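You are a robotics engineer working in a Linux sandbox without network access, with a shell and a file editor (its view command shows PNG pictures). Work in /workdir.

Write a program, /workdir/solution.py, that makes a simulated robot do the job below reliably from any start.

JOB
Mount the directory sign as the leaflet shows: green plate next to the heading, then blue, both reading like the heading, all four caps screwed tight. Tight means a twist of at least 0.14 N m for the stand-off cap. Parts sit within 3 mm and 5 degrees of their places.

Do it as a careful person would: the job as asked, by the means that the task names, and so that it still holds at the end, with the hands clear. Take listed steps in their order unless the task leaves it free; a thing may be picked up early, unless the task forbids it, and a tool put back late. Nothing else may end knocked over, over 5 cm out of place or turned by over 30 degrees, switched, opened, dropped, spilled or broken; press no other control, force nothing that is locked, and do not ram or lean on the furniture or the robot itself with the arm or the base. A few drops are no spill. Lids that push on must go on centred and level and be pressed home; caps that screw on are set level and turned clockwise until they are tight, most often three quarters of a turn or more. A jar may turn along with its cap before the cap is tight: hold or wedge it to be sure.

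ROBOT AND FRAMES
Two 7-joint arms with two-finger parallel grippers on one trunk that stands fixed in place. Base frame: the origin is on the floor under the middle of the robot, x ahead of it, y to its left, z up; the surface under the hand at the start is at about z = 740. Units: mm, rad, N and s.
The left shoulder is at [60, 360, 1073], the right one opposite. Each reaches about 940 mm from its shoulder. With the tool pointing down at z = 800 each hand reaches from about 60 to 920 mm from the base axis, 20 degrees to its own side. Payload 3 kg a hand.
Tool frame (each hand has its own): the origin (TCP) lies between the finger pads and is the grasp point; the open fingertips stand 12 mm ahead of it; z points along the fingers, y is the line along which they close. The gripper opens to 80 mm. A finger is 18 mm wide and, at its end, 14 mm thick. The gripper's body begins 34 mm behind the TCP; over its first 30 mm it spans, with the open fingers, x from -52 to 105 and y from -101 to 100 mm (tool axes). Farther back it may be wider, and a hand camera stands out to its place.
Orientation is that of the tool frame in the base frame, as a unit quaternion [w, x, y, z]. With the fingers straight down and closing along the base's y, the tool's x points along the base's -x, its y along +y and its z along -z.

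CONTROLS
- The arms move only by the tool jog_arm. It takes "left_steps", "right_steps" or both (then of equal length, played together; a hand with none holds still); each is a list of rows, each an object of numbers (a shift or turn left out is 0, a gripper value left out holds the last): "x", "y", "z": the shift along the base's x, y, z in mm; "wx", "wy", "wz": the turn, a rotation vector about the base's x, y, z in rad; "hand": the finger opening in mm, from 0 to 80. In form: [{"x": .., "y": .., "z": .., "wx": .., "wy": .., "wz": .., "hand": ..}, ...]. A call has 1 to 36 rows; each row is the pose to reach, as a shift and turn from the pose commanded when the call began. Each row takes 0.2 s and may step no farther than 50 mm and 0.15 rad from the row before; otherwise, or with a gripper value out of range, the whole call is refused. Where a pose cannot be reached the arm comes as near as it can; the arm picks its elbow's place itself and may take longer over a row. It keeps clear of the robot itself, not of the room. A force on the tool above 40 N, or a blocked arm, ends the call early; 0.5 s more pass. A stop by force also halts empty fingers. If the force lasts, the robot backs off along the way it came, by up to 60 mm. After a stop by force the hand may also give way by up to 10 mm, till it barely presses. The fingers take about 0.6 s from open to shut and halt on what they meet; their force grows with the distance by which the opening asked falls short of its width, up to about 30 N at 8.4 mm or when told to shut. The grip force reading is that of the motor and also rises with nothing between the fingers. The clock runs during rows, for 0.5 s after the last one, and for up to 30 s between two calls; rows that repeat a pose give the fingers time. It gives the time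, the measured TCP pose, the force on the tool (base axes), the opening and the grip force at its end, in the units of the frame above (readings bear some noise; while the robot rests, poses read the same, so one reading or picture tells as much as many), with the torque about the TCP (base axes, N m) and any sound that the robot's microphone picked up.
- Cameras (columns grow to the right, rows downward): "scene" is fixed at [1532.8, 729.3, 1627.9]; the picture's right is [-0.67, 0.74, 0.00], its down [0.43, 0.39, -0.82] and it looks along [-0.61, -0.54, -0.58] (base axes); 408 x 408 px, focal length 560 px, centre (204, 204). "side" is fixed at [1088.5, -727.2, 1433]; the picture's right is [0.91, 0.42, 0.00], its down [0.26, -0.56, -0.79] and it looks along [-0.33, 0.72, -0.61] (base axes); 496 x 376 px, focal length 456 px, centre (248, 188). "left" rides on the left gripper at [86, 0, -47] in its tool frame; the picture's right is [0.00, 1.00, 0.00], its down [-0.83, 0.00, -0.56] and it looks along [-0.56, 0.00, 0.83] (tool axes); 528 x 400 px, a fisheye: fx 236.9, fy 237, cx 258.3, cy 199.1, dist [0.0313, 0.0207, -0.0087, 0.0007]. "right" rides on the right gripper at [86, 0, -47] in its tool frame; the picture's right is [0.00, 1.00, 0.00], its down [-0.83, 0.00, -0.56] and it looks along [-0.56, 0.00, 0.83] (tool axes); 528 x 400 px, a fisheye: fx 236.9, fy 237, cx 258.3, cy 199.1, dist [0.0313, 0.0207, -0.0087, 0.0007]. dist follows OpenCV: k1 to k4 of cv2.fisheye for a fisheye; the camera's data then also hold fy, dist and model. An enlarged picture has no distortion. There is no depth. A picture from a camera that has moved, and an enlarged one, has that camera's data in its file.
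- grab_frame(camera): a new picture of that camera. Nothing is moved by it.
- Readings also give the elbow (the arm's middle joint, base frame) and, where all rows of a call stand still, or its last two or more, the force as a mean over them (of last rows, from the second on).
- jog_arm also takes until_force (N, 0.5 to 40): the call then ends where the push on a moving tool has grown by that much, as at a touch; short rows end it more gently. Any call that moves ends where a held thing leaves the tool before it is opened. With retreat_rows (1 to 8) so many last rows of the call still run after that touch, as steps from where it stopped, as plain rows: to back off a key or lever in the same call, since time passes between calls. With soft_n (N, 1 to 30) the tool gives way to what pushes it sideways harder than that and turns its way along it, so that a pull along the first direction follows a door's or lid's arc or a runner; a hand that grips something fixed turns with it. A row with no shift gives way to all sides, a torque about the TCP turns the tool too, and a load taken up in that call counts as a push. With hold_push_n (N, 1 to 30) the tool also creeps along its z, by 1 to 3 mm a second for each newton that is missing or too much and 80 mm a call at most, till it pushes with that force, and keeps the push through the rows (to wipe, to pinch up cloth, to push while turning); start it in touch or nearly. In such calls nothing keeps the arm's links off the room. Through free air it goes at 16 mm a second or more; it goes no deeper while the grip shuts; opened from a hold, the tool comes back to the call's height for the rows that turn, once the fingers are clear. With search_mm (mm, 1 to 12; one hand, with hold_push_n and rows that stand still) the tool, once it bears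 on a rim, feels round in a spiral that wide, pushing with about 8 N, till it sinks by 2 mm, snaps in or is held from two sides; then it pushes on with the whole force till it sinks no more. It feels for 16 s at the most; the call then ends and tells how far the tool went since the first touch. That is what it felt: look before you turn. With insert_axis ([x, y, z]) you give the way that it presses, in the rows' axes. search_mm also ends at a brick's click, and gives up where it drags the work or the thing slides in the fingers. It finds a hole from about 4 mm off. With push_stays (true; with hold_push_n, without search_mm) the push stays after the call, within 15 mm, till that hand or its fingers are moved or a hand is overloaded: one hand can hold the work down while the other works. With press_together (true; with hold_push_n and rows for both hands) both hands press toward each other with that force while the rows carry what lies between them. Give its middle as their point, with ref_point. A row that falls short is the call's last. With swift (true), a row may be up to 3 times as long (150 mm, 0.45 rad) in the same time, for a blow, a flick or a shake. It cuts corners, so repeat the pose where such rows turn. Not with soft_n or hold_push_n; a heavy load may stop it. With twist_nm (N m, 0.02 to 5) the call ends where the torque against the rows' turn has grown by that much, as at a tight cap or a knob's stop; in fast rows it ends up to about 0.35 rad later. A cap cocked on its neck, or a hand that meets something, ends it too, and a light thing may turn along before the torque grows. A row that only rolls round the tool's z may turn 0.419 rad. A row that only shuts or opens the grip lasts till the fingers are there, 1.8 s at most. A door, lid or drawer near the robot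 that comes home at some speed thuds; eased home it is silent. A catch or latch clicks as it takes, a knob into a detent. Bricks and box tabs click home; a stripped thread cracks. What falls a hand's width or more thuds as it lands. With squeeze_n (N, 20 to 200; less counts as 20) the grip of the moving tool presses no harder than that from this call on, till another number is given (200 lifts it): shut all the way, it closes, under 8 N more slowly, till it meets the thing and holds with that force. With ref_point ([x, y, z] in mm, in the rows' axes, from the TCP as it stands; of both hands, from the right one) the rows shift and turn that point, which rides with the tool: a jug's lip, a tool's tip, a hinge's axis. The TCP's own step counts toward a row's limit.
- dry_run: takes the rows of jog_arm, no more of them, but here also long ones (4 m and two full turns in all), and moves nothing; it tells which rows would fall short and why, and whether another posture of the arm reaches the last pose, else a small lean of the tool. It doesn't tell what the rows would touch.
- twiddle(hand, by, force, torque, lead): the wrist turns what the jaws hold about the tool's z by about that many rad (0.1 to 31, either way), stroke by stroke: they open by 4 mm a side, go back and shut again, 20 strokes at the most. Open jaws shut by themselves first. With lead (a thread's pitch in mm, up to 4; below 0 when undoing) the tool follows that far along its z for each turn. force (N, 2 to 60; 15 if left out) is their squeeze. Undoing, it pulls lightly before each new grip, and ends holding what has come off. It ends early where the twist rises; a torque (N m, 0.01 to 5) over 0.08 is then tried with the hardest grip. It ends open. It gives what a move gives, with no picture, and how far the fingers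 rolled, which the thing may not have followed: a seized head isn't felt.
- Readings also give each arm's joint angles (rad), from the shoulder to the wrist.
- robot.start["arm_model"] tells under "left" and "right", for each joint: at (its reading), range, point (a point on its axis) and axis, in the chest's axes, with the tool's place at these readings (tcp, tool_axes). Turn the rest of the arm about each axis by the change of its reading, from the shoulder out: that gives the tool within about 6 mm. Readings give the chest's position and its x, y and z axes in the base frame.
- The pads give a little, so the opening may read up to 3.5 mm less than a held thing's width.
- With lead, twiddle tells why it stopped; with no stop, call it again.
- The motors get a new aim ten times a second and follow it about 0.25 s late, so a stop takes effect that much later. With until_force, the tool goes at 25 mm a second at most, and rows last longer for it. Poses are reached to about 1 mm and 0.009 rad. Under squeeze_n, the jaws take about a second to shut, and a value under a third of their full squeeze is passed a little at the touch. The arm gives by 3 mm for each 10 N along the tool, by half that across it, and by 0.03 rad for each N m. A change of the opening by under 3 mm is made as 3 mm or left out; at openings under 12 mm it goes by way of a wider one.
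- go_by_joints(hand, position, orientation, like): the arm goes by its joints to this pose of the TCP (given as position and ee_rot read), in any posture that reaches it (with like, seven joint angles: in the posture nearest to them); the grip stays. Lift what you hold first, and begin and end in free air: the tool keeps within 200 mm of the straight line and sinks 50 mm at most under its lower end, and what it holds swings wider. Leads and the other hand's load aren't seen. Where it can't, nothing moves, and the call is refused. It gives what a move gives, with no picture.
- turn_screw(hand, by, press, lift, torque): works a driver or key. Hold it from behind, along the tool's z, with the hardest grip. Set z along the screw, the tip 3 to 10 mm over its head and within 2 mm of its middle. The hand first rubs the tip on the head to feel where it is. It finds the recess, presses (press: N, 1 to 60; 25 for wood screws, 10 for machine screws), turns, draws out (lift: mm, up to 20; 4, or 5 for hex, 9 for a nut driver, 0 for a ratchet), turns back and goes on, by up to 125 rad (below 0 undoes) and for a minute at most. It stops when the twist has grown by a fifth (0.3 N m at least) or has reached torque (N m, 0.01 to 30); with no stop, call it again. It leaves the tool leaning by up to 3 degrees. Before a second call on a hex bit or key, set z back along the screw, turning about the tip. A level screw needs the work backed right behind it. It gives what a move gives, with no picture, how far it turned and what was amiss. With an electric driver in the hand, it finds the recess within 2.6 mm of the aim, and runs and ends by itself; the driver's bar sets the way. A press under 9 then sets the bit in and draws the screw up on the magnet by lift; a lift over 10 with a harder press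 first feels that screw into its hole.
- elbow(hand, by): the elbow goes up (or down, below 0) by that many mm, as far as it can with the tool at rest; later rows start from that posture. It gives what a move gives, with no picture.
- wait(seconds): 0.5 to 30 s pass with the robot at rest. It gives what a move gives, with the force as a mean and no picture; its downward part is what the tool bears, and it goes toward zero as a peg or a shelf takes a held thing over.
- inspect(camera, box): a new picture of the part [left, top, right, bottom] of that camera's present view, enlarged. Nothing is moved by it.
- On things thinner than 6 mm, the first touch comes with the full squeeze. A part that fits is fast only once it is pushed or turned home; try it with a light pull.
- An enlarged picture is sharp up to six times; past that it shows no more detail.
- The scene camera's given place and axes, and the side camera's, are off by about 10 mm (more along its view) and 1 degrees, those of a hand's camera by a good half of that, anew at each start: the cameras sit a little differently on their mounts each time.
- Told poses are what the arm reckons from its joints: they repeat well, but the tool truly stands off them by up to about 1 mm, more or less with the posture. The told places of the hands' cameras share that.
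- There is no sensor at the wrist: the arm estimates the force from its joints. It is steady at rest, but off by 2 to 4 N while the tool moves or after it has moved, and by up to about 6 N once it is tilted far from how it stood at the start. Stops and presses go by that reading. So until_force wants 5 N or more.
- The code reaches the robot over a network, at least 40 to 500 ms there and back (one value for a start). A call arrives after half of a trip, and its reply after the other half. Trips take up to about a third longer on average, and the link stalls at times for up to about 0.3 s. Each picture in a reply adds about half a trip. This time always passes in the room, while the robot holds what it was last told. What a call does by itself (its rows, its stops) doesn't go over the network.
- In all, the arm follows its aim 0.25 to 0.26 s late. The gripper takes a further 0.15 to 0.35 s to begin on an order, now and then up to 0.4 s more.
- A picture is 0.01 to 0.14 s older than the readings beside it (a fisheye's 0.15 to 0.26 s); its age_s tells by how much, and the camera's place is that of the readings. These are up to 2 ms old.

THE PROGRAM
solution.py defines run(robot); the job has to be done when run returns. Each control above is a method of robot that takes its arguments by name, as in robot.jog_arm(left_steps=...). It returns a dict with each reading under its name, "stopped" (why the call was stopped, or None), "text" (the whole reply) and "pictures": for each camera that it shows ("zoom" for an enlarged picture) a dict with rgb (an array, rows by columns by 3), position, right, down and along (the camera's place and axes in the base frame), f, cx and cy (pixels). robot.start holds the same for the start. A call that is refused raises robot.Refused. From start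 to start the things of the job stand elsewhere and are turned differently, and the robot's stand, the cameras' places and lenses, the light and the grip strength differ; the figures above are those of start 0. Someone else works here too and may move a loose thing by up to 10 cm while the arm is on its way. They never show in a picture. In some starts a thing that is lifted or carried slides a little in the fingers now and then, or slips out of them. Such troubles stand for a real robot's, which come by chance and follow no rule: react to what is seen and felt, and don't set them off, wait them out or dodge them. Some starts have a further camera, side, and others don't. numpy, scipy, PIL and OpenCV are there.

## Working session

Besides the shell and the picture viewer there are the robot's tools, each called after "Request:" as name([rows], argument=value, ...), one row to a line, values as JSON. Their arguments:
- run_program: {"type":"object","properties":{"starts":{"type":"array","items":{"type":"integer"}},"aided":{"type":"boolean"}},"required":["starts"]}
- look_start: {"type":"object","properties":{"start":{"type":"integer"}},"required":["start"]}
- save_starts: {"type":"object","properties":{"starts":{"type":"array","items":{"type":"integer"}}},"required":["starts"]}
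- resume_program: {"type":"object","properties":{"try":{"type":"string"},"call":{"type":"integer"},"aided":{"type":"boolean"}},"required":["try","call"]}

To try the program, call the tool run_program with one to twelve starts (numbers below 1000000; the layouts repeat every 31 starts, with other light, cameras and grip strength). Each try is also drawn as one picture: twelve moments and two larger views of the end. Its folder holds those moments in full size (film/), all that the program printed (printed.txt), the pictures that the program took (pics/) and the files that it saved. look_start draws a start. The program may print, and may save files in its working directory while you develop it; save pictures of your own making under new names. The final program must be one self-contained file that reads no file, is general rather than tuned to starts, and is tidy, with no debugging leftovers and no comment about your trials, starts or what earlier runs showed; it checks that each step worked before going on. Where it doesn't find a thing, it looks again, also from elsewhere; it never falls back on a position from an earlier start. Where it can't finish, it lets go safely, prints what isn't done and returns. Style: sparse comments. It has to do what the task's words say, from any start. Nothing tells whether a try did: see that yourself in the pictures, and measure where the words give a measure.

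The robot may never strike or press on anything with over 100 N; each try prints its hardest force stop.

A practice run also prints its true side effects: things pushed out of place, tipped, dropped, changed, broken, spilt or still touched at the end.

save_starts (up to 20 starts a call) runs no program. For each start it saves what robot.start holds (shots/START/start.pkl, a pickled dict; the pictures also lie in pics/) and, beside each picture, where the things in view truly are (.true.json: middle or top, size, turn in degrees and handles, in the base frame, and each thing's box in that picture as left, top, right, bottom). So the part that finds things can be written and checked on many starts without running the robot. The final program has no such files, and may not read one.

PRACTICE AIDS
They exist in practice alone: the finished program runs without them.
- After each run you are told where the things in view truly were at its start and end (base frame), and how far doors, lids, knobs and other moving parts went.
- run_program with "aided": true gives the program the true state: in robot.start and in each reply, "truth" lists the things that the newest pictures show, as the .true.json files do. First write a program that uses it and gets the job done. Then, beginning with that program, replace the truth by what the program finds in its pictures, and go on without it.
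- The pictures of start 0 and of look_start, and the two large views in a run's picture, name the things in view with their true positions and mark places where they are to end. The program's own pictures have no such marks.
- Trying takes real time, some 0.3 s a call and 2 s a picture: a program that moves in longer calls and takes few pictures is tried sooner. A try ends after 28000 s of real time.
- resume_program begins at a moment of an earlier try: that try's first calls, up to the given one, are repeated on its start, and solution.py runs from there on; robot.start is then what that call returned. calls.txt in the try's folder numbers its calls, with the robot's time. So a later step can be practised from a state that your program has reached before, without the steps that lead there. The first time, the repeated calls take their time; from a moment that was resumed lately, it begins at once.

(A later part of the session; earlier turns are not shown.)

View /workdir/v/a.png

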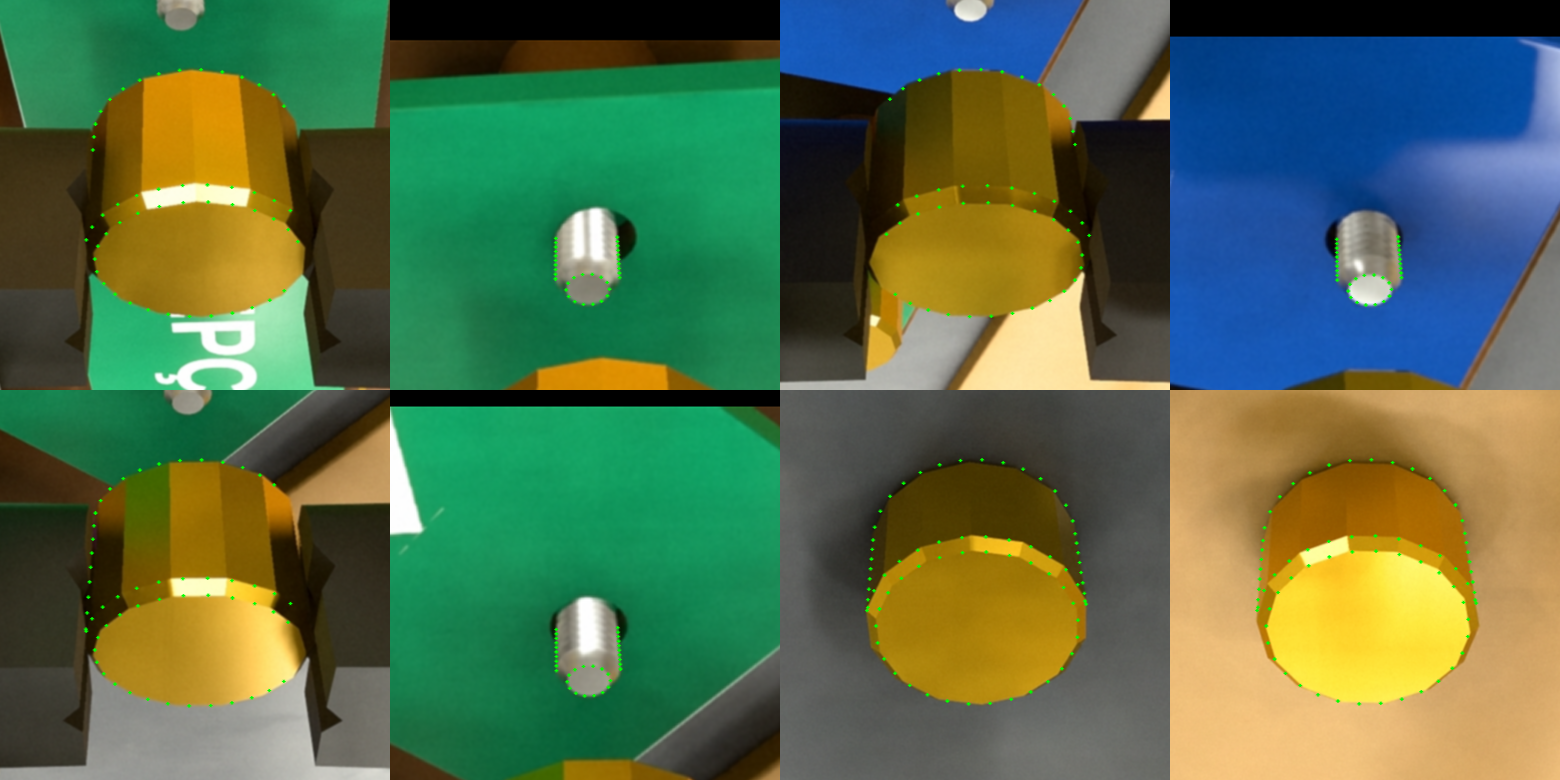

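```bash
cd /workdir && wc -l src/*.py && cat mk && cat src/p1_base.py src/p2_view.py
```

```text
  184 src/p1_base.py
  218 src/p2_view.py
  207 src/p3_survey.py
  124 src/p4_close.py
  120 src/p5_world.py
  249 src/p6_arm.py
  187 src/p7_plan.py
  421 src/p8_job.py
 1710 total
#!/bin/sh
# mk: final build; mk d: with logging
cat src/p*.py > solution.py
[ "$1" = d ] && cat dbg.py >> solution.py
[ -n "$2" ] && cat $2 >> solution.py
python3 -m py_compile solution.py && wc -l solution.py
"""Mounts the directory sign in the leaflet's order: barrels, green plate, blue plate, caps.

Units are mm, rad, N and s, in the robot's base frame. A frame is a pair (origin, axes).
"""
from contextlib import suppress
from dataclasses import dataclass
from itertools import groupby, product

import cv2
import numpy as np
from scipy.optimize import least_squares
from scipy.spatial.transform import Rotation

X, Y, Z = np.eye(3)

TABLE = 740.0
BOARD_TOP = TABLE + 6
RAIL_TOP = TABLE + 18
PANEL_TOP = TABLE + 16.8
BARREL_TOP = PANEL_TOP + 20
PLATE_TOP = BARREL_TOP + 5
STUD_TOP = PANEL_TOP + 32

BOARD_HALF = np.array([150.0, 125.0])
RAIL_SPAN, RAIL_HALF = 80.0, np.array([5.0, 92.0])
PANEL_HALF = np.array([140.0, 98.0])
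PLATE_HALF = np.array([125.0, 27.0, 2.5])
RULE_ROW, RULE_HALF = 58.0, np.array([125.0, 1.2])
STUD_SPAN, STUD_RADIUS = 108.0, 3.0
PLATE_ROW = {"green": 18.0, "blue": -58.0}
ARROW_SIDE = {"green": 1, "blue": -1}
STUDS = [np.array([side * STUD_SPAN, row, 0]) for row in PLATE_ROW.values() for side in (-1, 1)]
LEAFLET_HALF, LEAFLET_HEIGHT, LEAFLET_LEAN, LEAFLET_DEPTH = 210.0, 265.0, 135.0, 193.0


@dataclass(frozen=True)
class Kind:
    name: str
    radius: float
    height: float
    chamfer: float
    bore: float


BARREL = Kind("barrel", 9.3, 20.0, 0.4, 3.5)
CAP = Kind("cap", 10.85, 14.0, 1.0, 3.2)


class Miss(Exception):
    """A step did not work out and may be tried again."""


class Unreachable(Miss):
    """A move was not begun, for lack of reach or room."""


class Stuck(Exception):
    """A step did not work out in several tries."""


def unit(v):
    return v / np.linalg.norm(v, axis=-1, keepdims=True)


def turn(rotvec):
    return cv2.Rodrigues(np.asarray(rotvec, float))[0]


def rotvec(R):
    return Rotation.from_matrix(R).as_rotvec()


def swing(a, b):
    """The shortest turn that takes the direction a to b."""
    normal = np.cross(a, b)
    sine = np.linalg.norm(normal)
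    return normal / sine * np.arctan2(sine, a @ b) if sine > 1e-9 else np.pi * X * (a @ b < 0)


def wrap(angle):
    return (angle + np.pi) % (2 * np.pi) - np.pi


def heading(v):
    return np.arctan2(v[1], v[0])


def level(angle):
    return np.array([np.cos(angle), np.sin(angle), 0.0])


def at_height(p, z):
    return np.array([p[0], p[1], z])


def apart(a, b):
    return np.hypot(a[0] - b[0], a[1] - b[1])


def flat_frame(x, y, yaw, z):
    return np.array([x, y, z], float), turn(yaw * Z)


def to_world(frame, points):
    return frame[0] + np.asarray(points) @ frame[1].T


def to_local(frame, points):
    return (np.asarray(points) - frame[0]) @ frame[1]


def compose(frame, inner):
    return to_world(frame, inner[0]), frame[1] @ inner[1]


def relative(frame, outer):
    return to_local(frame, outer[0]), frame[1].T @ outer[1]


def shifted(frame, by):
    return frame[0] + by, frame[1]


def nudged(frame, x):
    """The frame after a shift x[:3] and a turn x[3:6], both along its own axes."""
    return compose(frame, (x[:3], turn(x[3:6])))


def step_between(a, b):
    """The shift and turn, in the base's axes, from one frame to another."""
    return np.r_[b[0] - a[0], rotvec(b[1] @ a[1].T)]


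def stepped(frame, step):
    return frame[0] + step[:3], turn(step[3:]) @ frame[1]


def mismatch(a, b, lever=100):
    return np.linalg.norm(step_between(a, b) * [1, 1, 1, lever, lever, lever])


def grid(*axes):
    return np.stack(np.meshgrid(*axes, indexing="ij"), -1).reshape(-1, len(axes)).astype(float)


def corners(half):
    return grid(*[(-h, h) for h in half])


def crosses_box(eye, points, low, high):
    """Whether the lines of sight from eye to the points pass through a box."""
    ray = points - eye
    ray = np.where(np.abs(ray) < 1e-9, 1e-9, ray)
    a, b = (np.asarray(low) - eye) / ray, (np.asarray(high) - eye) / ray
    enter, leave = np.minimum(a, b).max(-1), np.maximum(a, b).min(-1)
    return (enter < leave) & (enter < 1) & (leave > 0)


@dataclass(eq=False)
class Part:
    """A barrel or cap; a cap's axis points from its bore to its closed top."""
    kind: Kind
    centre: np.ndarray
    axis: np.ndarray

    @property
    def tilt(self):
        return np.arccos(np.clip(self.axis[2], -1, 1))

    @property
    def foot(self):
        return self.centre - self.axis * self.kind.height / 2

    @property
    def half_height(self):
        return self.kind.height / 2 * abs(self.axis[2]) + self.kind.radius * np.sin(self.tilt)

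    def placed(self, frame):
        return Part(self.kind, to_world(frame, self.centre), frame[1] @ self.axis)

    def seen_from(self, frame):
        return Part(self.kind, to_local(frame, self.centre), self.axis @ frame[1])


# ---------------------------------------------------------------- pictures and edge fitting

class Camera:
    """A hand camera at one moment; mount is how it sits off its told place, in its own axes."""

    def __init__(self, picture, told, tool, opening, mount):
        self.focal = np.array([picture["f"], picture.get("fy", picture["f"])])
        self.middle = np.array([picture["cx"], picture["cy"]]) - 0.5
        self.dist = picture["dist"] if picture.get("model") == "fisheye" else None
        self.size = np.array(picture["rgb"].shape[1::-1])
        self.told, self.tool, self.opening = told, tool, opening
        self.blockers = []
        self.correct(mount)

    def correct(self, mount):
        self.eye, self.axes = nudged(self.told, mount)

    def pixels(self, points):
        return project((points - self.eye) @ self.axes, self.focal, self.dist) + self.middle

    def scale(self, point):
        return self.focal[0] / max((point - self.eye) @ self.axes[:, 2], 1)

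    def sees(self, points, border=3):
        q = self.pixels(points)
        seen = np.all((q > border) & (q < self.size - 1 - border), -1)
        if self.dist is not None:
            seen &= np.linalg.norm(q - self.middle, axis=-1) < 1.1 * self.focal[0]
        eye, local = to_local(self.tool, self.eye), to_local(self.tool, points)
        local[..., 1] = np.abs(local[..., 1])
        gap = self.opening / 2
        for low, high in (([-10, gap - 0.7, -14], [10, gap + 16, 13]),
                          ([-13, gap + 3, -40], [13, gap + 32, -10]),
                          ([-55, -110, -120], [34, 110, -33])):
            seen &= ~crosses_box(eye * [1, 0, 1], local, low, high)
        for frame, half in self.blockers:
            seen &= ~crosses_box(to_local(frame, self.eye), to_local(frame, points), -half, half)
        return seen


class View(Camera):
    def __init__(self, picture, tool, opening, mount):
        super().__init__(picture, told_frame(picture), tool, opening, mount)
        self.smooth = cv2.GaussianBlur(picture["rgb"].astype(np.float32), (0, 0), 0.8)
        self.fields = {}

    def colours(self, points):
        return sample(self.smooth, self.pixels(points))

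    def field(self, blur):
        if blur not in self.fields:
            self.fields[blur] = edge_field(self.smooth, blur)
        return self.fields[blur]


def told_frame(picture):
    u, _, vt = np.linalg.svd([picture[key] for key in ("right", "down", "along")])
    return np.array(picture["position"], float), (u @ vt).T


def edge_field(image, blur):
    """Edge direction as a doubled angle, with a length that levels off at 1 for clear edges."""
    soft = cv2.GaussianBlur(image, (0, 0), blur)
    gx, gy = (cv2.Sobel(soft, -1, *order) * (blur + 0.5) / 8 for order in ((1, 0), (0, 1)))
    xx, yy, xy = (gx * gx).sum(2), (gy * gy).sum(2), (gx * gy).sum(2)
    return np.dstack([xx - yy, 2 * xy]) / (xx + yy + 30)[..., None]


def project(rays, focal, dist):
    if dist is None:
        return focal * rays[..., :2] / np.maximum(rays[..., 2:], 1e-3)
    off = np.maximum(np.linalg.norm(rays[..., :2], axis=-1, keepdims=True), 1e-9)
    angle = np.minimum(np.arctan2(off, rays[..., 2:]), 1.7)
    return focal * rays[..., :2] / off * angle * (1 + sum(k * angle ** (2 * i + 2) for i, k in enumerate(dist)))


def sample(image, pixels):
    flat = np.clip(pixels, -2, 4000).reshape(-1, 2).astype(np.float32)
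    rows = np.resize(flat, (len(flat) // 1024 + 1, 1024, 2))
    values = cv2.remap(image, rows, None, cv2.INTER_LINEAR, borderMode=cv2.BORDER_REPLICATE)
    return values.reshape(rows.size // 2, -1)[:len(flat)].reshape(*pixels.shape[:-1], -1)


# An outline is an array of rows [point, tangent, weight]; hidden edges have the weight 0.

def segment(a, b, count, weight=1.0):
    points = a + (b - a) * (np.arange(count)[:, None] + 0.5) / count
    return np.c_[points, np.tile(np.r_[unit(b - a), weight], (count, 1))]


def arc(centre, u, v, radius, start, end, count, weight=1.0):
    a = start + (end - start) * (np.arange(count)[:, None] + 0.5) / count
    return np.c_[centre + radius * (np.cos(a) * u + np.sin(a) * v), np.cos(a) * v - np.sin(a) * u,
                 np.full(count, weight)]


def facing(eye, point, axis, radius):
    """Axes across a cylinder, the first toward the eye, and the half angle of its visible side."""
    toward = eye - point - axis * ((eye - point) @ axis) + 1e-6
    u = unit(toward)
    return u, np.cross(axis, u), np.arccos(min(radius / np.linalg.norm(toward), 0.999))


def flanks(foot, top, u, v, radius, half, count, weight=1.0):
    sides = (radius * (np.cos(half) * u + side * np.sin(half) * v) for side in (-1, 1))
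    return [segment(foot + side, top + side, count, weight * (half > 0.5)) for side in sides]


def part_outline(part, eye):
    kind, axis = part.kind, part.axis
    u, v, half = facing(eye, part.centre, axis, kind.radius)
    ends = [part.centre + side * axis * (kind.height / 2 - kind.chamfer * (side > 0 or kind is BARREL))
            for side in (-1, 1)]
    rows = flanks(*ends, u, v, kind.radius, half, 8)
    for side, end in zip((-1, 1), ends):
        face = part.centre + side * axis * kind.height / 2
        shown = side * (unit(eye - face) @ axis) > 0.12
        bevel = kind.chamfer * (side > 0 or kind is BARREL)
        rows.append(arc(end, u, v, kind.radius, -half, half, 14, float(half > 0.5 and (not shown or kind is CAP))))
        rows.append(arc(face, u, v, kind.radius - bevel, 0, 2 * np.pi, 28, float(shown)))
        rows.append(arc(face, u, v, kind.bore, 0, 2 * np.pi, 12, float(shown and (side < 0 or kind is BARREL))))
    return np.vstack(rows)


def stud_outline(tip, floor, eye):
    u, v, half = facing(eye, tip, Z, STUD_RADIUS)
    foot = at_height(tip, tip[2] - STUD_TOP + floor)
    return np.vstack(flanks(foot, tip - Z, u, v, STUD_RADIUS, half, 10)
                     + [arc(foot, u, v, STUD_RADIUS, -1.2, 1.2, 6, float(floor == PANEL_TOP and half > 1)),
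                        arc(tip, u, v, STUD_RADIUS - 1, 0, 2 * np.pi, 14)])


def rule_outline(panel):
    rows = []
    for side in (-1, 1):
        row = RULE_ROW + side * RULE_HALF[1]
        rows.append(segment(*to_world(panel, [[-RULE_HALF[0], row, 0], [RULE_HALF[0], row, 0]]), 30))
        end = side * RULE_HALF[0]
        rows.append(segment(*to_world(panel, [[end, RULE_ROW - 0.4, 0], [end, RULE_ROW + 0.4, 0]]), 3))
    return np.vstack(rows)


def rim_outline(frame, half, eye, count, sign=1):
    """The silhouette of a slab seen from above; frame lies in its middle."""
    rows, local = [], to_local(frame, eye)
    for a, b in ((0, 1), (1, 0)):
        for side in (-1, 1):
            ends = np.zeros((2, 3))
            ends[:, a], ends[:, b] = side * half[a], (half[b] - 5) * np.array([-1, 1])
            ends[:, 2] = half[2] * (-1 if side * local[a] > half[a] else 1)
            rows.append(segment(*to_world(frame, ends), int(count * half[b] / half[0]) + 2))
    return np.vstack(rows)


def plate_outline(plate, eye):
    holes = to_world(plate, [[side * STUD_SPAN, 0, PLATE_HALF[2]] for side in (-1, 1)])
    return np.vstack([rim_outline(plate, PLATE_HALF, eye, 50)]
                     + [arc(hole, *plate[1].T[:2], 4.0, 0, 2 * np.pi, 24) for hole in holes])


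def normals(view, outline):
    q = view.pixels(outline[:, :3])
    along = unit(view.pixels(outline[:, :3] + 0.1 * outline[:, 3:6]) - q + 1e-12)
    return q, along[:, ::-1] * [-1, 1]


def support(view, outline, blur, shifts=np.zeros((1, 3))):
    """For each shift of the outline, its summed agreement with the picture's edges; and the points' count."""
    outline = outline[(outline[:, 6] > 0) & view.sees(outline[:, :3])]
    if not len(outline):
        return np.zeros(len(shifts)), 0
    n = normals(view, outline)[1]
    doubled = np.c_[n[:, 0] ** 2 - n[:, 1] ** 2, 2 * n[:, 0] * n[:, 1]]
    found = sample(view.field(blur), view.pixels(outline[:, :3] + shifts[:, None]))
    return (found * doubled).sum((1, 2)), len(outline)


def nearest_edges(view, outline, reach):
    q, n = normals(view, outline)
    steps = np.arange(-reach - 1, reach + 1.01, 0.5)
    lines = q[:, None] + steps[:, None] * n[:, None]
    profile = sum(sample(view.smooth, lines + k * (n[:, ::-1] * [1, -1])[:, None]) for k in (-1.2, 0, 1.2)) / 3
    slope = np.linalg.norm(profile[:, 2:] - profile[:, :-2], axis=2)
    before, here, after, steps = slope[:, :-2], slope[:, 1:-1], slope[:, 2:], steps[2:-2]
    merit = (here >= before) * (here >= after) * here / (here + 10) * np.exp(-0.5 * (steps / reach) ** 2)
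    best = np.arange(len(q)), merit.argmax(1)
    a, b, c = before[best], here[best], after[best]
    offset = steps[best[1]] + np.clip(0.25 * (a - c) / np.minimum(a - 2 * b + c, -1e-6), -0.5, 0.5)
    weight = outline[:, 6] * view.sees(outline[:, :3], reach + 2)
    return q + offset[:, None] * n, n, weight * (merit[best] > 0) * (b > 2) * b / (b + 10), weight


def fit_edges(views, model, guess, spread, reaches):
    """Fits the parameters of model(x, view) to the edges; also gives the share of the outline that was found."""
    x, spread = np.array(guess, float), np.array(spread, float)
    free = np.flatnonzero(spread)
    for reach in reaches:
        matches = [nearest_edges(view, model(x, view), reach) for view in views]
        weight, visible = (np.concatenate([m[i] for m in matches]) for i in (2, 3))

        def residuals(y):
            return np.concatenate([((view.pixels(model(y, view)[:, :3]) - m[0]) * m[1]).sum(1)
                                   for view, m in zip(views, matches)])

        error = residuals(x)
        jacobian = np.stack([(residuals(x + 1e-3 * spread * (np.arange(len(x)) == i)) - error) * 1e3
                             for i in free], 1)
        weight = weight * (np.abs(jacobian).max(1) < 3e3)
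        step, drift = np.zeros(len(free)), (x - guess)[free] / spread[free]
        for _ in range(6):
            w = weight / (1 + ((error + jacobian @ step) / (0.3 * reach)) ** 2)
            step = -np.linalg.solve(jacobian.T @ (jacobian * w[:, None]) + np.eye(len(free)),
                                    jacobian.T @ (w * error) + drift)
        x[free] += step * spread[free]
    found = (weight > 0.25) & (np.abs(residuals(x)) < 0.6 * reaches[-1])
    return x, found.sum() / max(visible.sum(), 12)
```

```bash
cd /workdir && cat src/p3_survey.py src/p4_close.py
```

```text
# ---------------------------------------------------------------- finding things on the table

CELL = 3.0
CHART_X, CHART_Y = np.arange(260, 1080, CELL), np.arange(-640, 640, CELL)


class Chart:
    """Views redrawn as seen from straight above at one height, in colours relative to the table's."""

    def __init__(self, views, z):
        self.points = grid(CHART_X, CHART_Y, [z]).reshape(len(CHART_X), len(CHART_Y), 3)
        self.layers = []
        for view in views:
            seen = cv2.erode(view.sees(self.points).astype(np.uint8), np.ones((5, 5))) > 0
            weight = seen * unit(view.eye - self.points)[..., 2] ** 4
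            colour = view.colours(self.points) + 2
            self.layers.append((weight, colour / table_colour(colour[seen])))
        self.cover = sum(weight for weight, _ in self.layers)
        self.edges = [self.mean(lambda colour: edge_field(100 * colour, 1.2)[..., i]) for i in (0, 1)]

    def mean(self, feature):
        total = sum(weight * feature(colour) for weight, colour in self.layers)
        return (total / (self.cover + 0.01)).astype(np.float32)

    def search(self, lines, mask, inside, outside, yaws, count, allowed=lambda yaw: 1):
        """The best places (score, x, y, yaw) for a shape with edges on the lines and the mask only inside."""
        best, best_yaw = np.full(mask.shape, -np.inf), np.zeros(mask.shape)
        half = int(np.linalg.norm(np.vstack([lines[:, :3], inside, outside]), axis=1).max() / CELL) + 2

        def gather(image, points, weights):
            kernel = np.zeros((2 * half + 1,) * 2, np.float32)
            np.add.at(kernel, tuple(np.rint(points[:, :2] / CELL).astype(int).T + half), weights / len(points))
            return cv2.filter2D(image, -1, kernel, borderType=cv2.BORDER_CONSTANT)

        for yaw in yaws:
            R = turn(yaw * Z).T
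            doubled = 2 * (heading(lines[:, 3:].T) + yaw)
            score = (gather(self.edges[0], lines[:, :3] @ R, np.cos(doubled))
                     - gather(self.edges[1], lines[:, :3] @ R, np.sin(doubled))
                     + gather(mask, inside @ R, 1.0) - gather(mask, outside @ R, 0.7)) * allowed(yaw)
            best_yaw[score > best] = yaw
            best = np.maximum(best, score)
        return [(best[at], *self.points[at][:2], best_yaw[at]) for at in peaks(best, count, 100)]

    def rectangles(self, half, mask, count=1):
        inside = grid(*(np.linspace(8 - h, h - 8, 14) for h in half), [0])
        return self.search(border(half), mask, inside, border(half + 10)[:, :3], np.radians(range(0, 180, 2)), count)


def table_colour(colours):
    tint, middle = np.log(colours[:, ::2] / colours[:, 1:2]), np.zeros(2)
    for _ in range(8):
        distance = np.linalg.norm(tint - middle, axis=1)
        near = distance <= max(0.15, np.quantile(distance, 0.05))
        middle = np.median(tint[near], 0)
    return np.median(colours[near], 0)


def tints(colour):
    return np.log(colour[..., 0] / colour[..., 1]), np.log(colour[..., 2] / colour[..., 1]), colour.mean(-1)


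def is_board(colour):
    red, blue, light = tints(colour)
    return (red > 0.1) & (blue < -1.35 * red) & (blue > -0.9) & (light > 0.95)


def is_panel(colour):
    red, blue, _ = tints(colour)
    return (red > 0.08) & (blue < -0.04) & ~is_board(colour)


def is_paper(colour):
    red, blue, light = tints(colour)
    return (light > 1.1) & (np.abs(red - 0.05) < 0.15) & (np.abs(blue + 0.1) < 0.22)


def is_plate(colour, name):
    red, blue, _ = tints(colour)
    return (red < -0.15) & (blue < 0) if name == "green" else (red < 0) & (blue > 0.2)


def peaks(score, count, spacing):
    score, found = score.astype(np.float32), []
    for _ in range(count):
        found.append(np.unravel_index(score.argmax(), score.shape))
        cv2.circle(score, (int(found[-1][1]), int(found[-1][0])), int(spacing / CELL), -9, -1)
    return found


def border(half):
    ring = np.array([[1, 1, 0], [-1, 1, 0], [-1, -1, 0], [1, -1, 0], [1, 1, 0]]) * np.r_[half, 0]
    return np.vstack([segment(a, b, int(np.linalg.norm(b - a) / 4)) for a, b in zip(ring, ring[1:])])


def fit_flat(views, frame, outline, reaches):
    """Refines the place and turn of something that lies flat; outline takes a frame and the eye."""
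    x, share = fit_edges(views, lambda x, view: outline(nudged(frame, x), view.eye), np.zeros(6),
                         [10, 10, 0, 0, 0, 0.05], reaches)
    return nudged(frame, x), share


def slab_outline(half, thickness):
    return lambda top, eye: rim_outline(shifted(top, -thickness / 2 * Z), np.r_[half, thickness / 2], eye, 40)


def find_panel(views, before):
    """The panel's frame lies in the middle of its face, with y toward the heading."""
    chart = Chart(views, PANEL_TOP - 3)
    mask = chart.mean(lambda colour: is_panel(colour) | is_plate(colour, "green") | is_plate(colour, "blue"))
    score, x, y, yaw = chart.rectangles(PANEL_HALF, mask)[0]
    if score < 0.9:
        raise Miss("the panel is not to be seen")
    outline = slab_outline(PANEL_HALF, PANEL_TOP - TABLE)
    panel, _ = fit_flat(views, flat_frame(x, y, yaw, PANEL_TOP), outline, (6, 4, 3, 2))
    choices = [panel, compose(panel, flat_frame(0, 0, np.pi, 0))]
    if before is not None:
        return max(choices, key=lambda choice: choice[1][:, 0] @ before[1][:, 0])
    lettering = [max(heading_contrast(view, choice) for view in views) for choice in choices]
    if max(lettering) < 1.5 * min(lettering):
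        raise Miss("the panel's heading is not to be seen")
    return choices[np.argmax(lettering)]


def heading_contrast(view, panel):
    points = to_world(panel, grid(np.arange(-60, 61, 2), np.arange(66, 87, 2), [0]))
    return np.ptp(np.quantile(view.colours(points)[:, 1], [0.1, 0.9])) * view.sees(points).all()


def find_boards(views):
    chart = Chart(views, BOARD_TOP)
    mask = chart.mean(lambda colour: is_board(colour) | is_plate(colour, "green") | is_plate(colour, "blue"))
    outline = slab_outline(BOARD_HALF, BOARD_TOP - TABLE)
    return [fit_flat(views, flat_frame(x, y, yaw, BOARD_TOP), outline, (5, 3, 2))[0]
            for score, x, y, yaw in chart.rectangles(BOARD_HALF, mask, 2) if score > 0.7]


def leaflet_outline(leaflet, _):
    """The leaflet's frame lies in the middle of its lower edge, with x pointing out of its face."""
    low, high = (to_world(leaflet, [[x, -LEAFLET_HALF, z], [x, LEAFLET_HALF, z]])
                 for x, z in ((0, 0), (-LEAFLET_LEAN, LEAFLET_HEIGHT)))
    return np.vstack([segment(*low, 50), segment(*high, 20), segment(low[0], high[0], 30), segment(low[1], high[1], 30)])


def find_leaflet(views, panel):
    chart = Chart(views, TABLE + 1)
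    along = np.linspace(8 - LEAFLET_HALF, LEAFLET_HALF - 8, 50)
    outside = np.vstack([grid([9, 16], along, [0]), grid(np.linspace(-12, 0, 10), [-235, -222, 222, 235], [0])])

    def faces_panel(yaw):
        offset = (panel[0] - chart.points) @ turn(yaw * Z)
        return (np.abs(offset[..., 0] - 270) < 180) & (np.abs(offset[..., 1]) < 250)

    places = chart.search(segment(-LEAFLET_HALF * Y, LEAFLET_HALF * Y, 100), chart.mean(is_paper),
                          grid([-12, -6], along, [0]), outside, np.radians(range(0, 360, 3)), 4, faces_panel)
    guesses = [compose(flat_frame(x, y, yaw, TABLE + 1), flat_frame(0, slide, 0, 0))
               for _, x, y, yaw in places for slide in range(-120, 121, 6)]
    guess = max(guesses, key=lambda frame: sum(support(v, leaflet_outline(frame, v.eye), 2.5)[0][0] for v in views))
    leaflet, share = fit_flat(views, guess, leaflet_outline, (8, 6, 4, 3, 2))
    if share < 0.25:
        raise Miss("the leaflet is not to be seen")
    return leaflet


def find_plate(views, name):
    """A first guess of a plate's frame; it may be half a turn off."""
    chart = Chart(views, RAIL_TOP + 3)
    score, x, y, yaw = chart.rectangles(PLATE_HALF[:2], chart.mean(lambda colour: is_plate(colour, name)))[0]
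    if score < 0.7:
        raise Miss(f"the {name} plate is not to be seen")
    return flat_frame(x, y, yaw, RAIL_TOP + PLATE_HALF[2])


def turn_to_read(views, plate, name):
    """Turns a plate's frame so that x runs in its reading direction, as its arrow tells."""
    u, v = np.meshgrid(np.arange(44.0, 104), np.arange(-21.0, 22), indexing="ij")
    arrow = (u > 60) & (np.abs(v) < np.where(u < 74, 5, 89 - u))
    arrow = cv2.GaussianBlur(arrow.astype(np.float32), (0, 0), 1.5)[5:-5, 3:-3]
    match = {1: 0, -1: 0}
    for side in match:
        points = to_world(plate, np.dstack([side * u, v, np.full_like(u, PLATE_HALF[2])]))
        for view in views:
            if view.sees(points).all():
                red = view.colours(points)[..., 0]
                ink = red - red[:, [1, 2, -3, -2]].mean(1, keepdims=True)
                match[side] = max(match[side], cv2.matchTemplate(ink, arrow, cv2.TM_CCOEFF_NORMED).max())
    side = max(match, key=match.get)
    if match[side] < max(0.8, match[-side] + 0.08):
        raise Miss(f"the {name} plate's arrow is not to be seen")
    return compose(plate, flat_frame(0, 0, np.pi * (side != ARROW_SIDE[name]), 0))


def find_blobs(views, unlikely, count):
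    """Spots that differ from their surroundings, the clearest first."""
    chart = Chart(views, BOARD_TOP + 7)

    def oddness(colour):
        image = np.clip(110 * colour, 0, 255).astype(np.uint8)
        odd = np.minimum(np.linalg.norm(image - cv2.medianBlur(image, 17).astype(np.float32), axis=2), 70)
        return cv2.GaussianBlur(cv2.morphologyEx(odd, cv2.MORPH_OPEN, np.ones((2, 2)), anchor=(0, 0)), (0, 0), 1.7)

    odd = chart.mean(oddness)
    rods = [cv2.line(np.zeros((17, 17), np.uint8), *(tuple(int(round(8 + end * v)) for v in level(angle)[:2])
                                                    for end in (-8, 8)), 1) for angle in np.arange(12) * np.pi / 12]
    streaks = np.max([cv2.morphologyEx(odd, cv2.MORPH_OPEN, rod) for rod in rods], 0)
    score = (odd - streaks) * (1 - unlikely(chart.points))
    return [chart.points[at] for at in peaks(score, count, 24) if score[at] > 3]
# ---------------------------------------------------------------- measuring from close by

FINE = (10, 7, 5, 4, 3)


def match(view, outline):
    total, count = support(view, outline, 1.5)
    return total[0] / max(count, 20)


def best_shift(view, outline, radius, axes=(X, Y)):
    """The shift within a plane at which the outline agrees best with the picture, and how well."""
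    scale = view.scale(outline[:, :3].mean(0))
    step = max(0.7, 1.5 / scale, radius / 15)
    shifts = grid(*[np.arange(-radius, radius + 0.1, step)] * 2) @ np.array(axes)
    total, count = support(view, outline, round(max(0.45 * step * scale, 1)), shifts)
    return shifts[total.argmax()], total.max() / max(count, 20)


def fit_part(view, part, spread, axes=np.eye(3)):
    def varied(x):
        return Part(part.kind, part.centre + axes @ x[:3], turn(axes @ x[3:]) @ part.axis)

    return varied(fit_edges([view], lambda x, _: part_outline(varied(x), view.eye), np.zeros(6), spread, FINE)[0])


def best_part(view, guesses, radius, spread, doubt=lambda part: 0, axes=np.eye(3), plane=(X, Y)):
    """The fit that explains most of the picture's edges, if it explains them well."""
    def evidence(part):
        total, count = support(view, part_outline(part, view.eye), 1.5)
        return total[0] - 0.35 * count - doubt(part)

    found = []
    for guess in guesses:
        shift, score = best_shift(view, part_outline(guess, view.eye), radius, plane)
        found.append((score, Part(guess.kind, guess.centre + shift, guess.axis)))
    part = max((fit_part(view, part, spread, axes) for _, part in sorted(found, key=lambda f: -f[0])[:8]), key=evidence)
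    return part if match(view, part_outline(part, view.eye)) > 0.6 else None


def find_part(view, spot, kinds, floor):
    """The barrel or cap that stands, leans or lies near a spot; floor gives the heights under points."""
    ring = np.array([level(angle) for angle in np.radians(range(0, 360, 15))])

    def unsupported(part):
        return 8 * (0.15 < min(part.tilt, np.pi - part.tilt) < 1.4 and np.ptp(floor(part.centre + 18 * ring)) == 0)

    guesses = []
    for kind in kinds:
        axes = [Z, *unit(Z + 0.4 * ring[::3]), *(ring[:12] if kind is BARREL else [-Z, *ring[::2]])]
        for axis in axes:
            guess = Part(kind, spot, axis)
            guesses.append(Part(kind, at_height(spot, floor(spot) + guess.half_height), axis))
    part = best_part(view, guesses, 14, [3, 3, 4, 0.2, 0.2, 0.2], unsupported)
    if part is None:
        return None
    if part.kind is BARREL and part.axis[2] < 0:
        part.axis = -part.axis
    if 0.15 < part.tilt < 1.45 or part.tilt > 1.69:
        return part
    part.axis = Z if part.tilt < 1 else unit(at_height(part.axis, 0))
    heights = floor(part.centre + 6 * ring) + part.half_height
    height = heights[np.abs(heights - part.centre[2]).argmin()]
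    part.centre = view.eye + (part.centre - view.eye) * (height - view.eye[2]) / (part.centre[2] - view.eye[2])
    return fit_part(view, part, [1, 1, 0, 0, 0, 0.05 * (part.tilt > 1)])


def find_held(view, expected):
    """The part between the fingers, which may have slid or turned there."""
    axes = view.tool[1]
    guesses = [Part(expected.kind, expected.centre, turn(angle * axes[:, 1]) @ expected.axis)
               for angle in (0, -0.15, 0.15, -0.3, 0.3, -0.5, 0.5)]
    part = best_part(view, guesses, 9, [2, 0.5, 2, 0.01, 0.15, 0.01], axes=axes, plane=axes.T[::2])
    if part is None:
        raise Miss(f"the {expected.kind.name} is not to be seen between the fingers")
    return part


def find_stud(view, tip, floor):
    shift, _ = best_shift(view, stud_outline(tip, floor, view.eye), 12)
    x, _ = fit_edges([view], lambda x, _: stud_outline(tip + x, floor, view.eye), shift, [1, 1, 0], FINE)
    if match(view, stud_outline(tip + x, floor, view.eye)) < 0.5:
        raise Miss("the stud is not where it was")
    return tip + x


def fit_plate(views, plate, spread, reaches):
    x, share = fit_edges(views, lambda x, view: plate_outline(nudged(plate, x), view.eye), np.zeros(6), spread, reaches)
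    return nudged(plate, x) if share > 0.55 else None


def panel_outline(panel, floors, eye):
    tips = to_world(panel, STUDS) + (STUD_TOP - PANEL_TOP) * Z
    return np.vstack([rule_outline(panel)] + [stud_outline(tip, floor, eye) for tip, floor in zip(tips, floors)])


def fit_mount(far, near, panel):
    """How a camera sits on its mount, from views of the bare panel with the hand turned different ways."""
    def placed(x, view):
        view.correct(x[:6])
        return nudged(panel, x[6:])

    def outline(x, view):
        return panel_outline(placed(x, view), [PANEL_TOP] * 4, view.eye)

    def errors(y):
        off = [(view.pixels(to_world(placed(y * spread, view), STUDS)) - q) * w[:, None] for view, q, w in marks]
        return np.r_[y, np.ravel(off)]

    spread = np.array([6, 6, 14, 0.012, 0.012, 0.012, 8, 8, 0.5, 0, 0, 0.03])
    rim = slab_outline(PANEL_HALF, PANEL_TOP - TABLE)
    x, _ = fit_edges(far, lambda x, view: rim(placed(x, view), view.eye), np.zeros(12), spread, (8, 6, 4, 3, 2, 2))
    marks = []
    for view in far + near:
        shift, score = best_shift(view, outline(x, view), 18) if view in near else (0, 0.5)
        points = to_world(placed(x, view), STUDS) + shift
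        marks.append((view, view.pixels(points), view.sees(points) * max(score, 0) / view.scale(points.mean(0)) ** 0.5))
    x = least_squares(errors, x / np.maximum(spread, 1e-9), loss="soft_l1").x * spread
    x, share = fit_edges(near, outline, x, spread, (10, 8, 6, 5, 4, 3, 3))
    if share < 0.5:
        raise Miss("the panel's studs are not to be seen clearly")
    return x[:6], nudged(panel, x[6:] * [1, 1, 0, 1, 1, 1])
```

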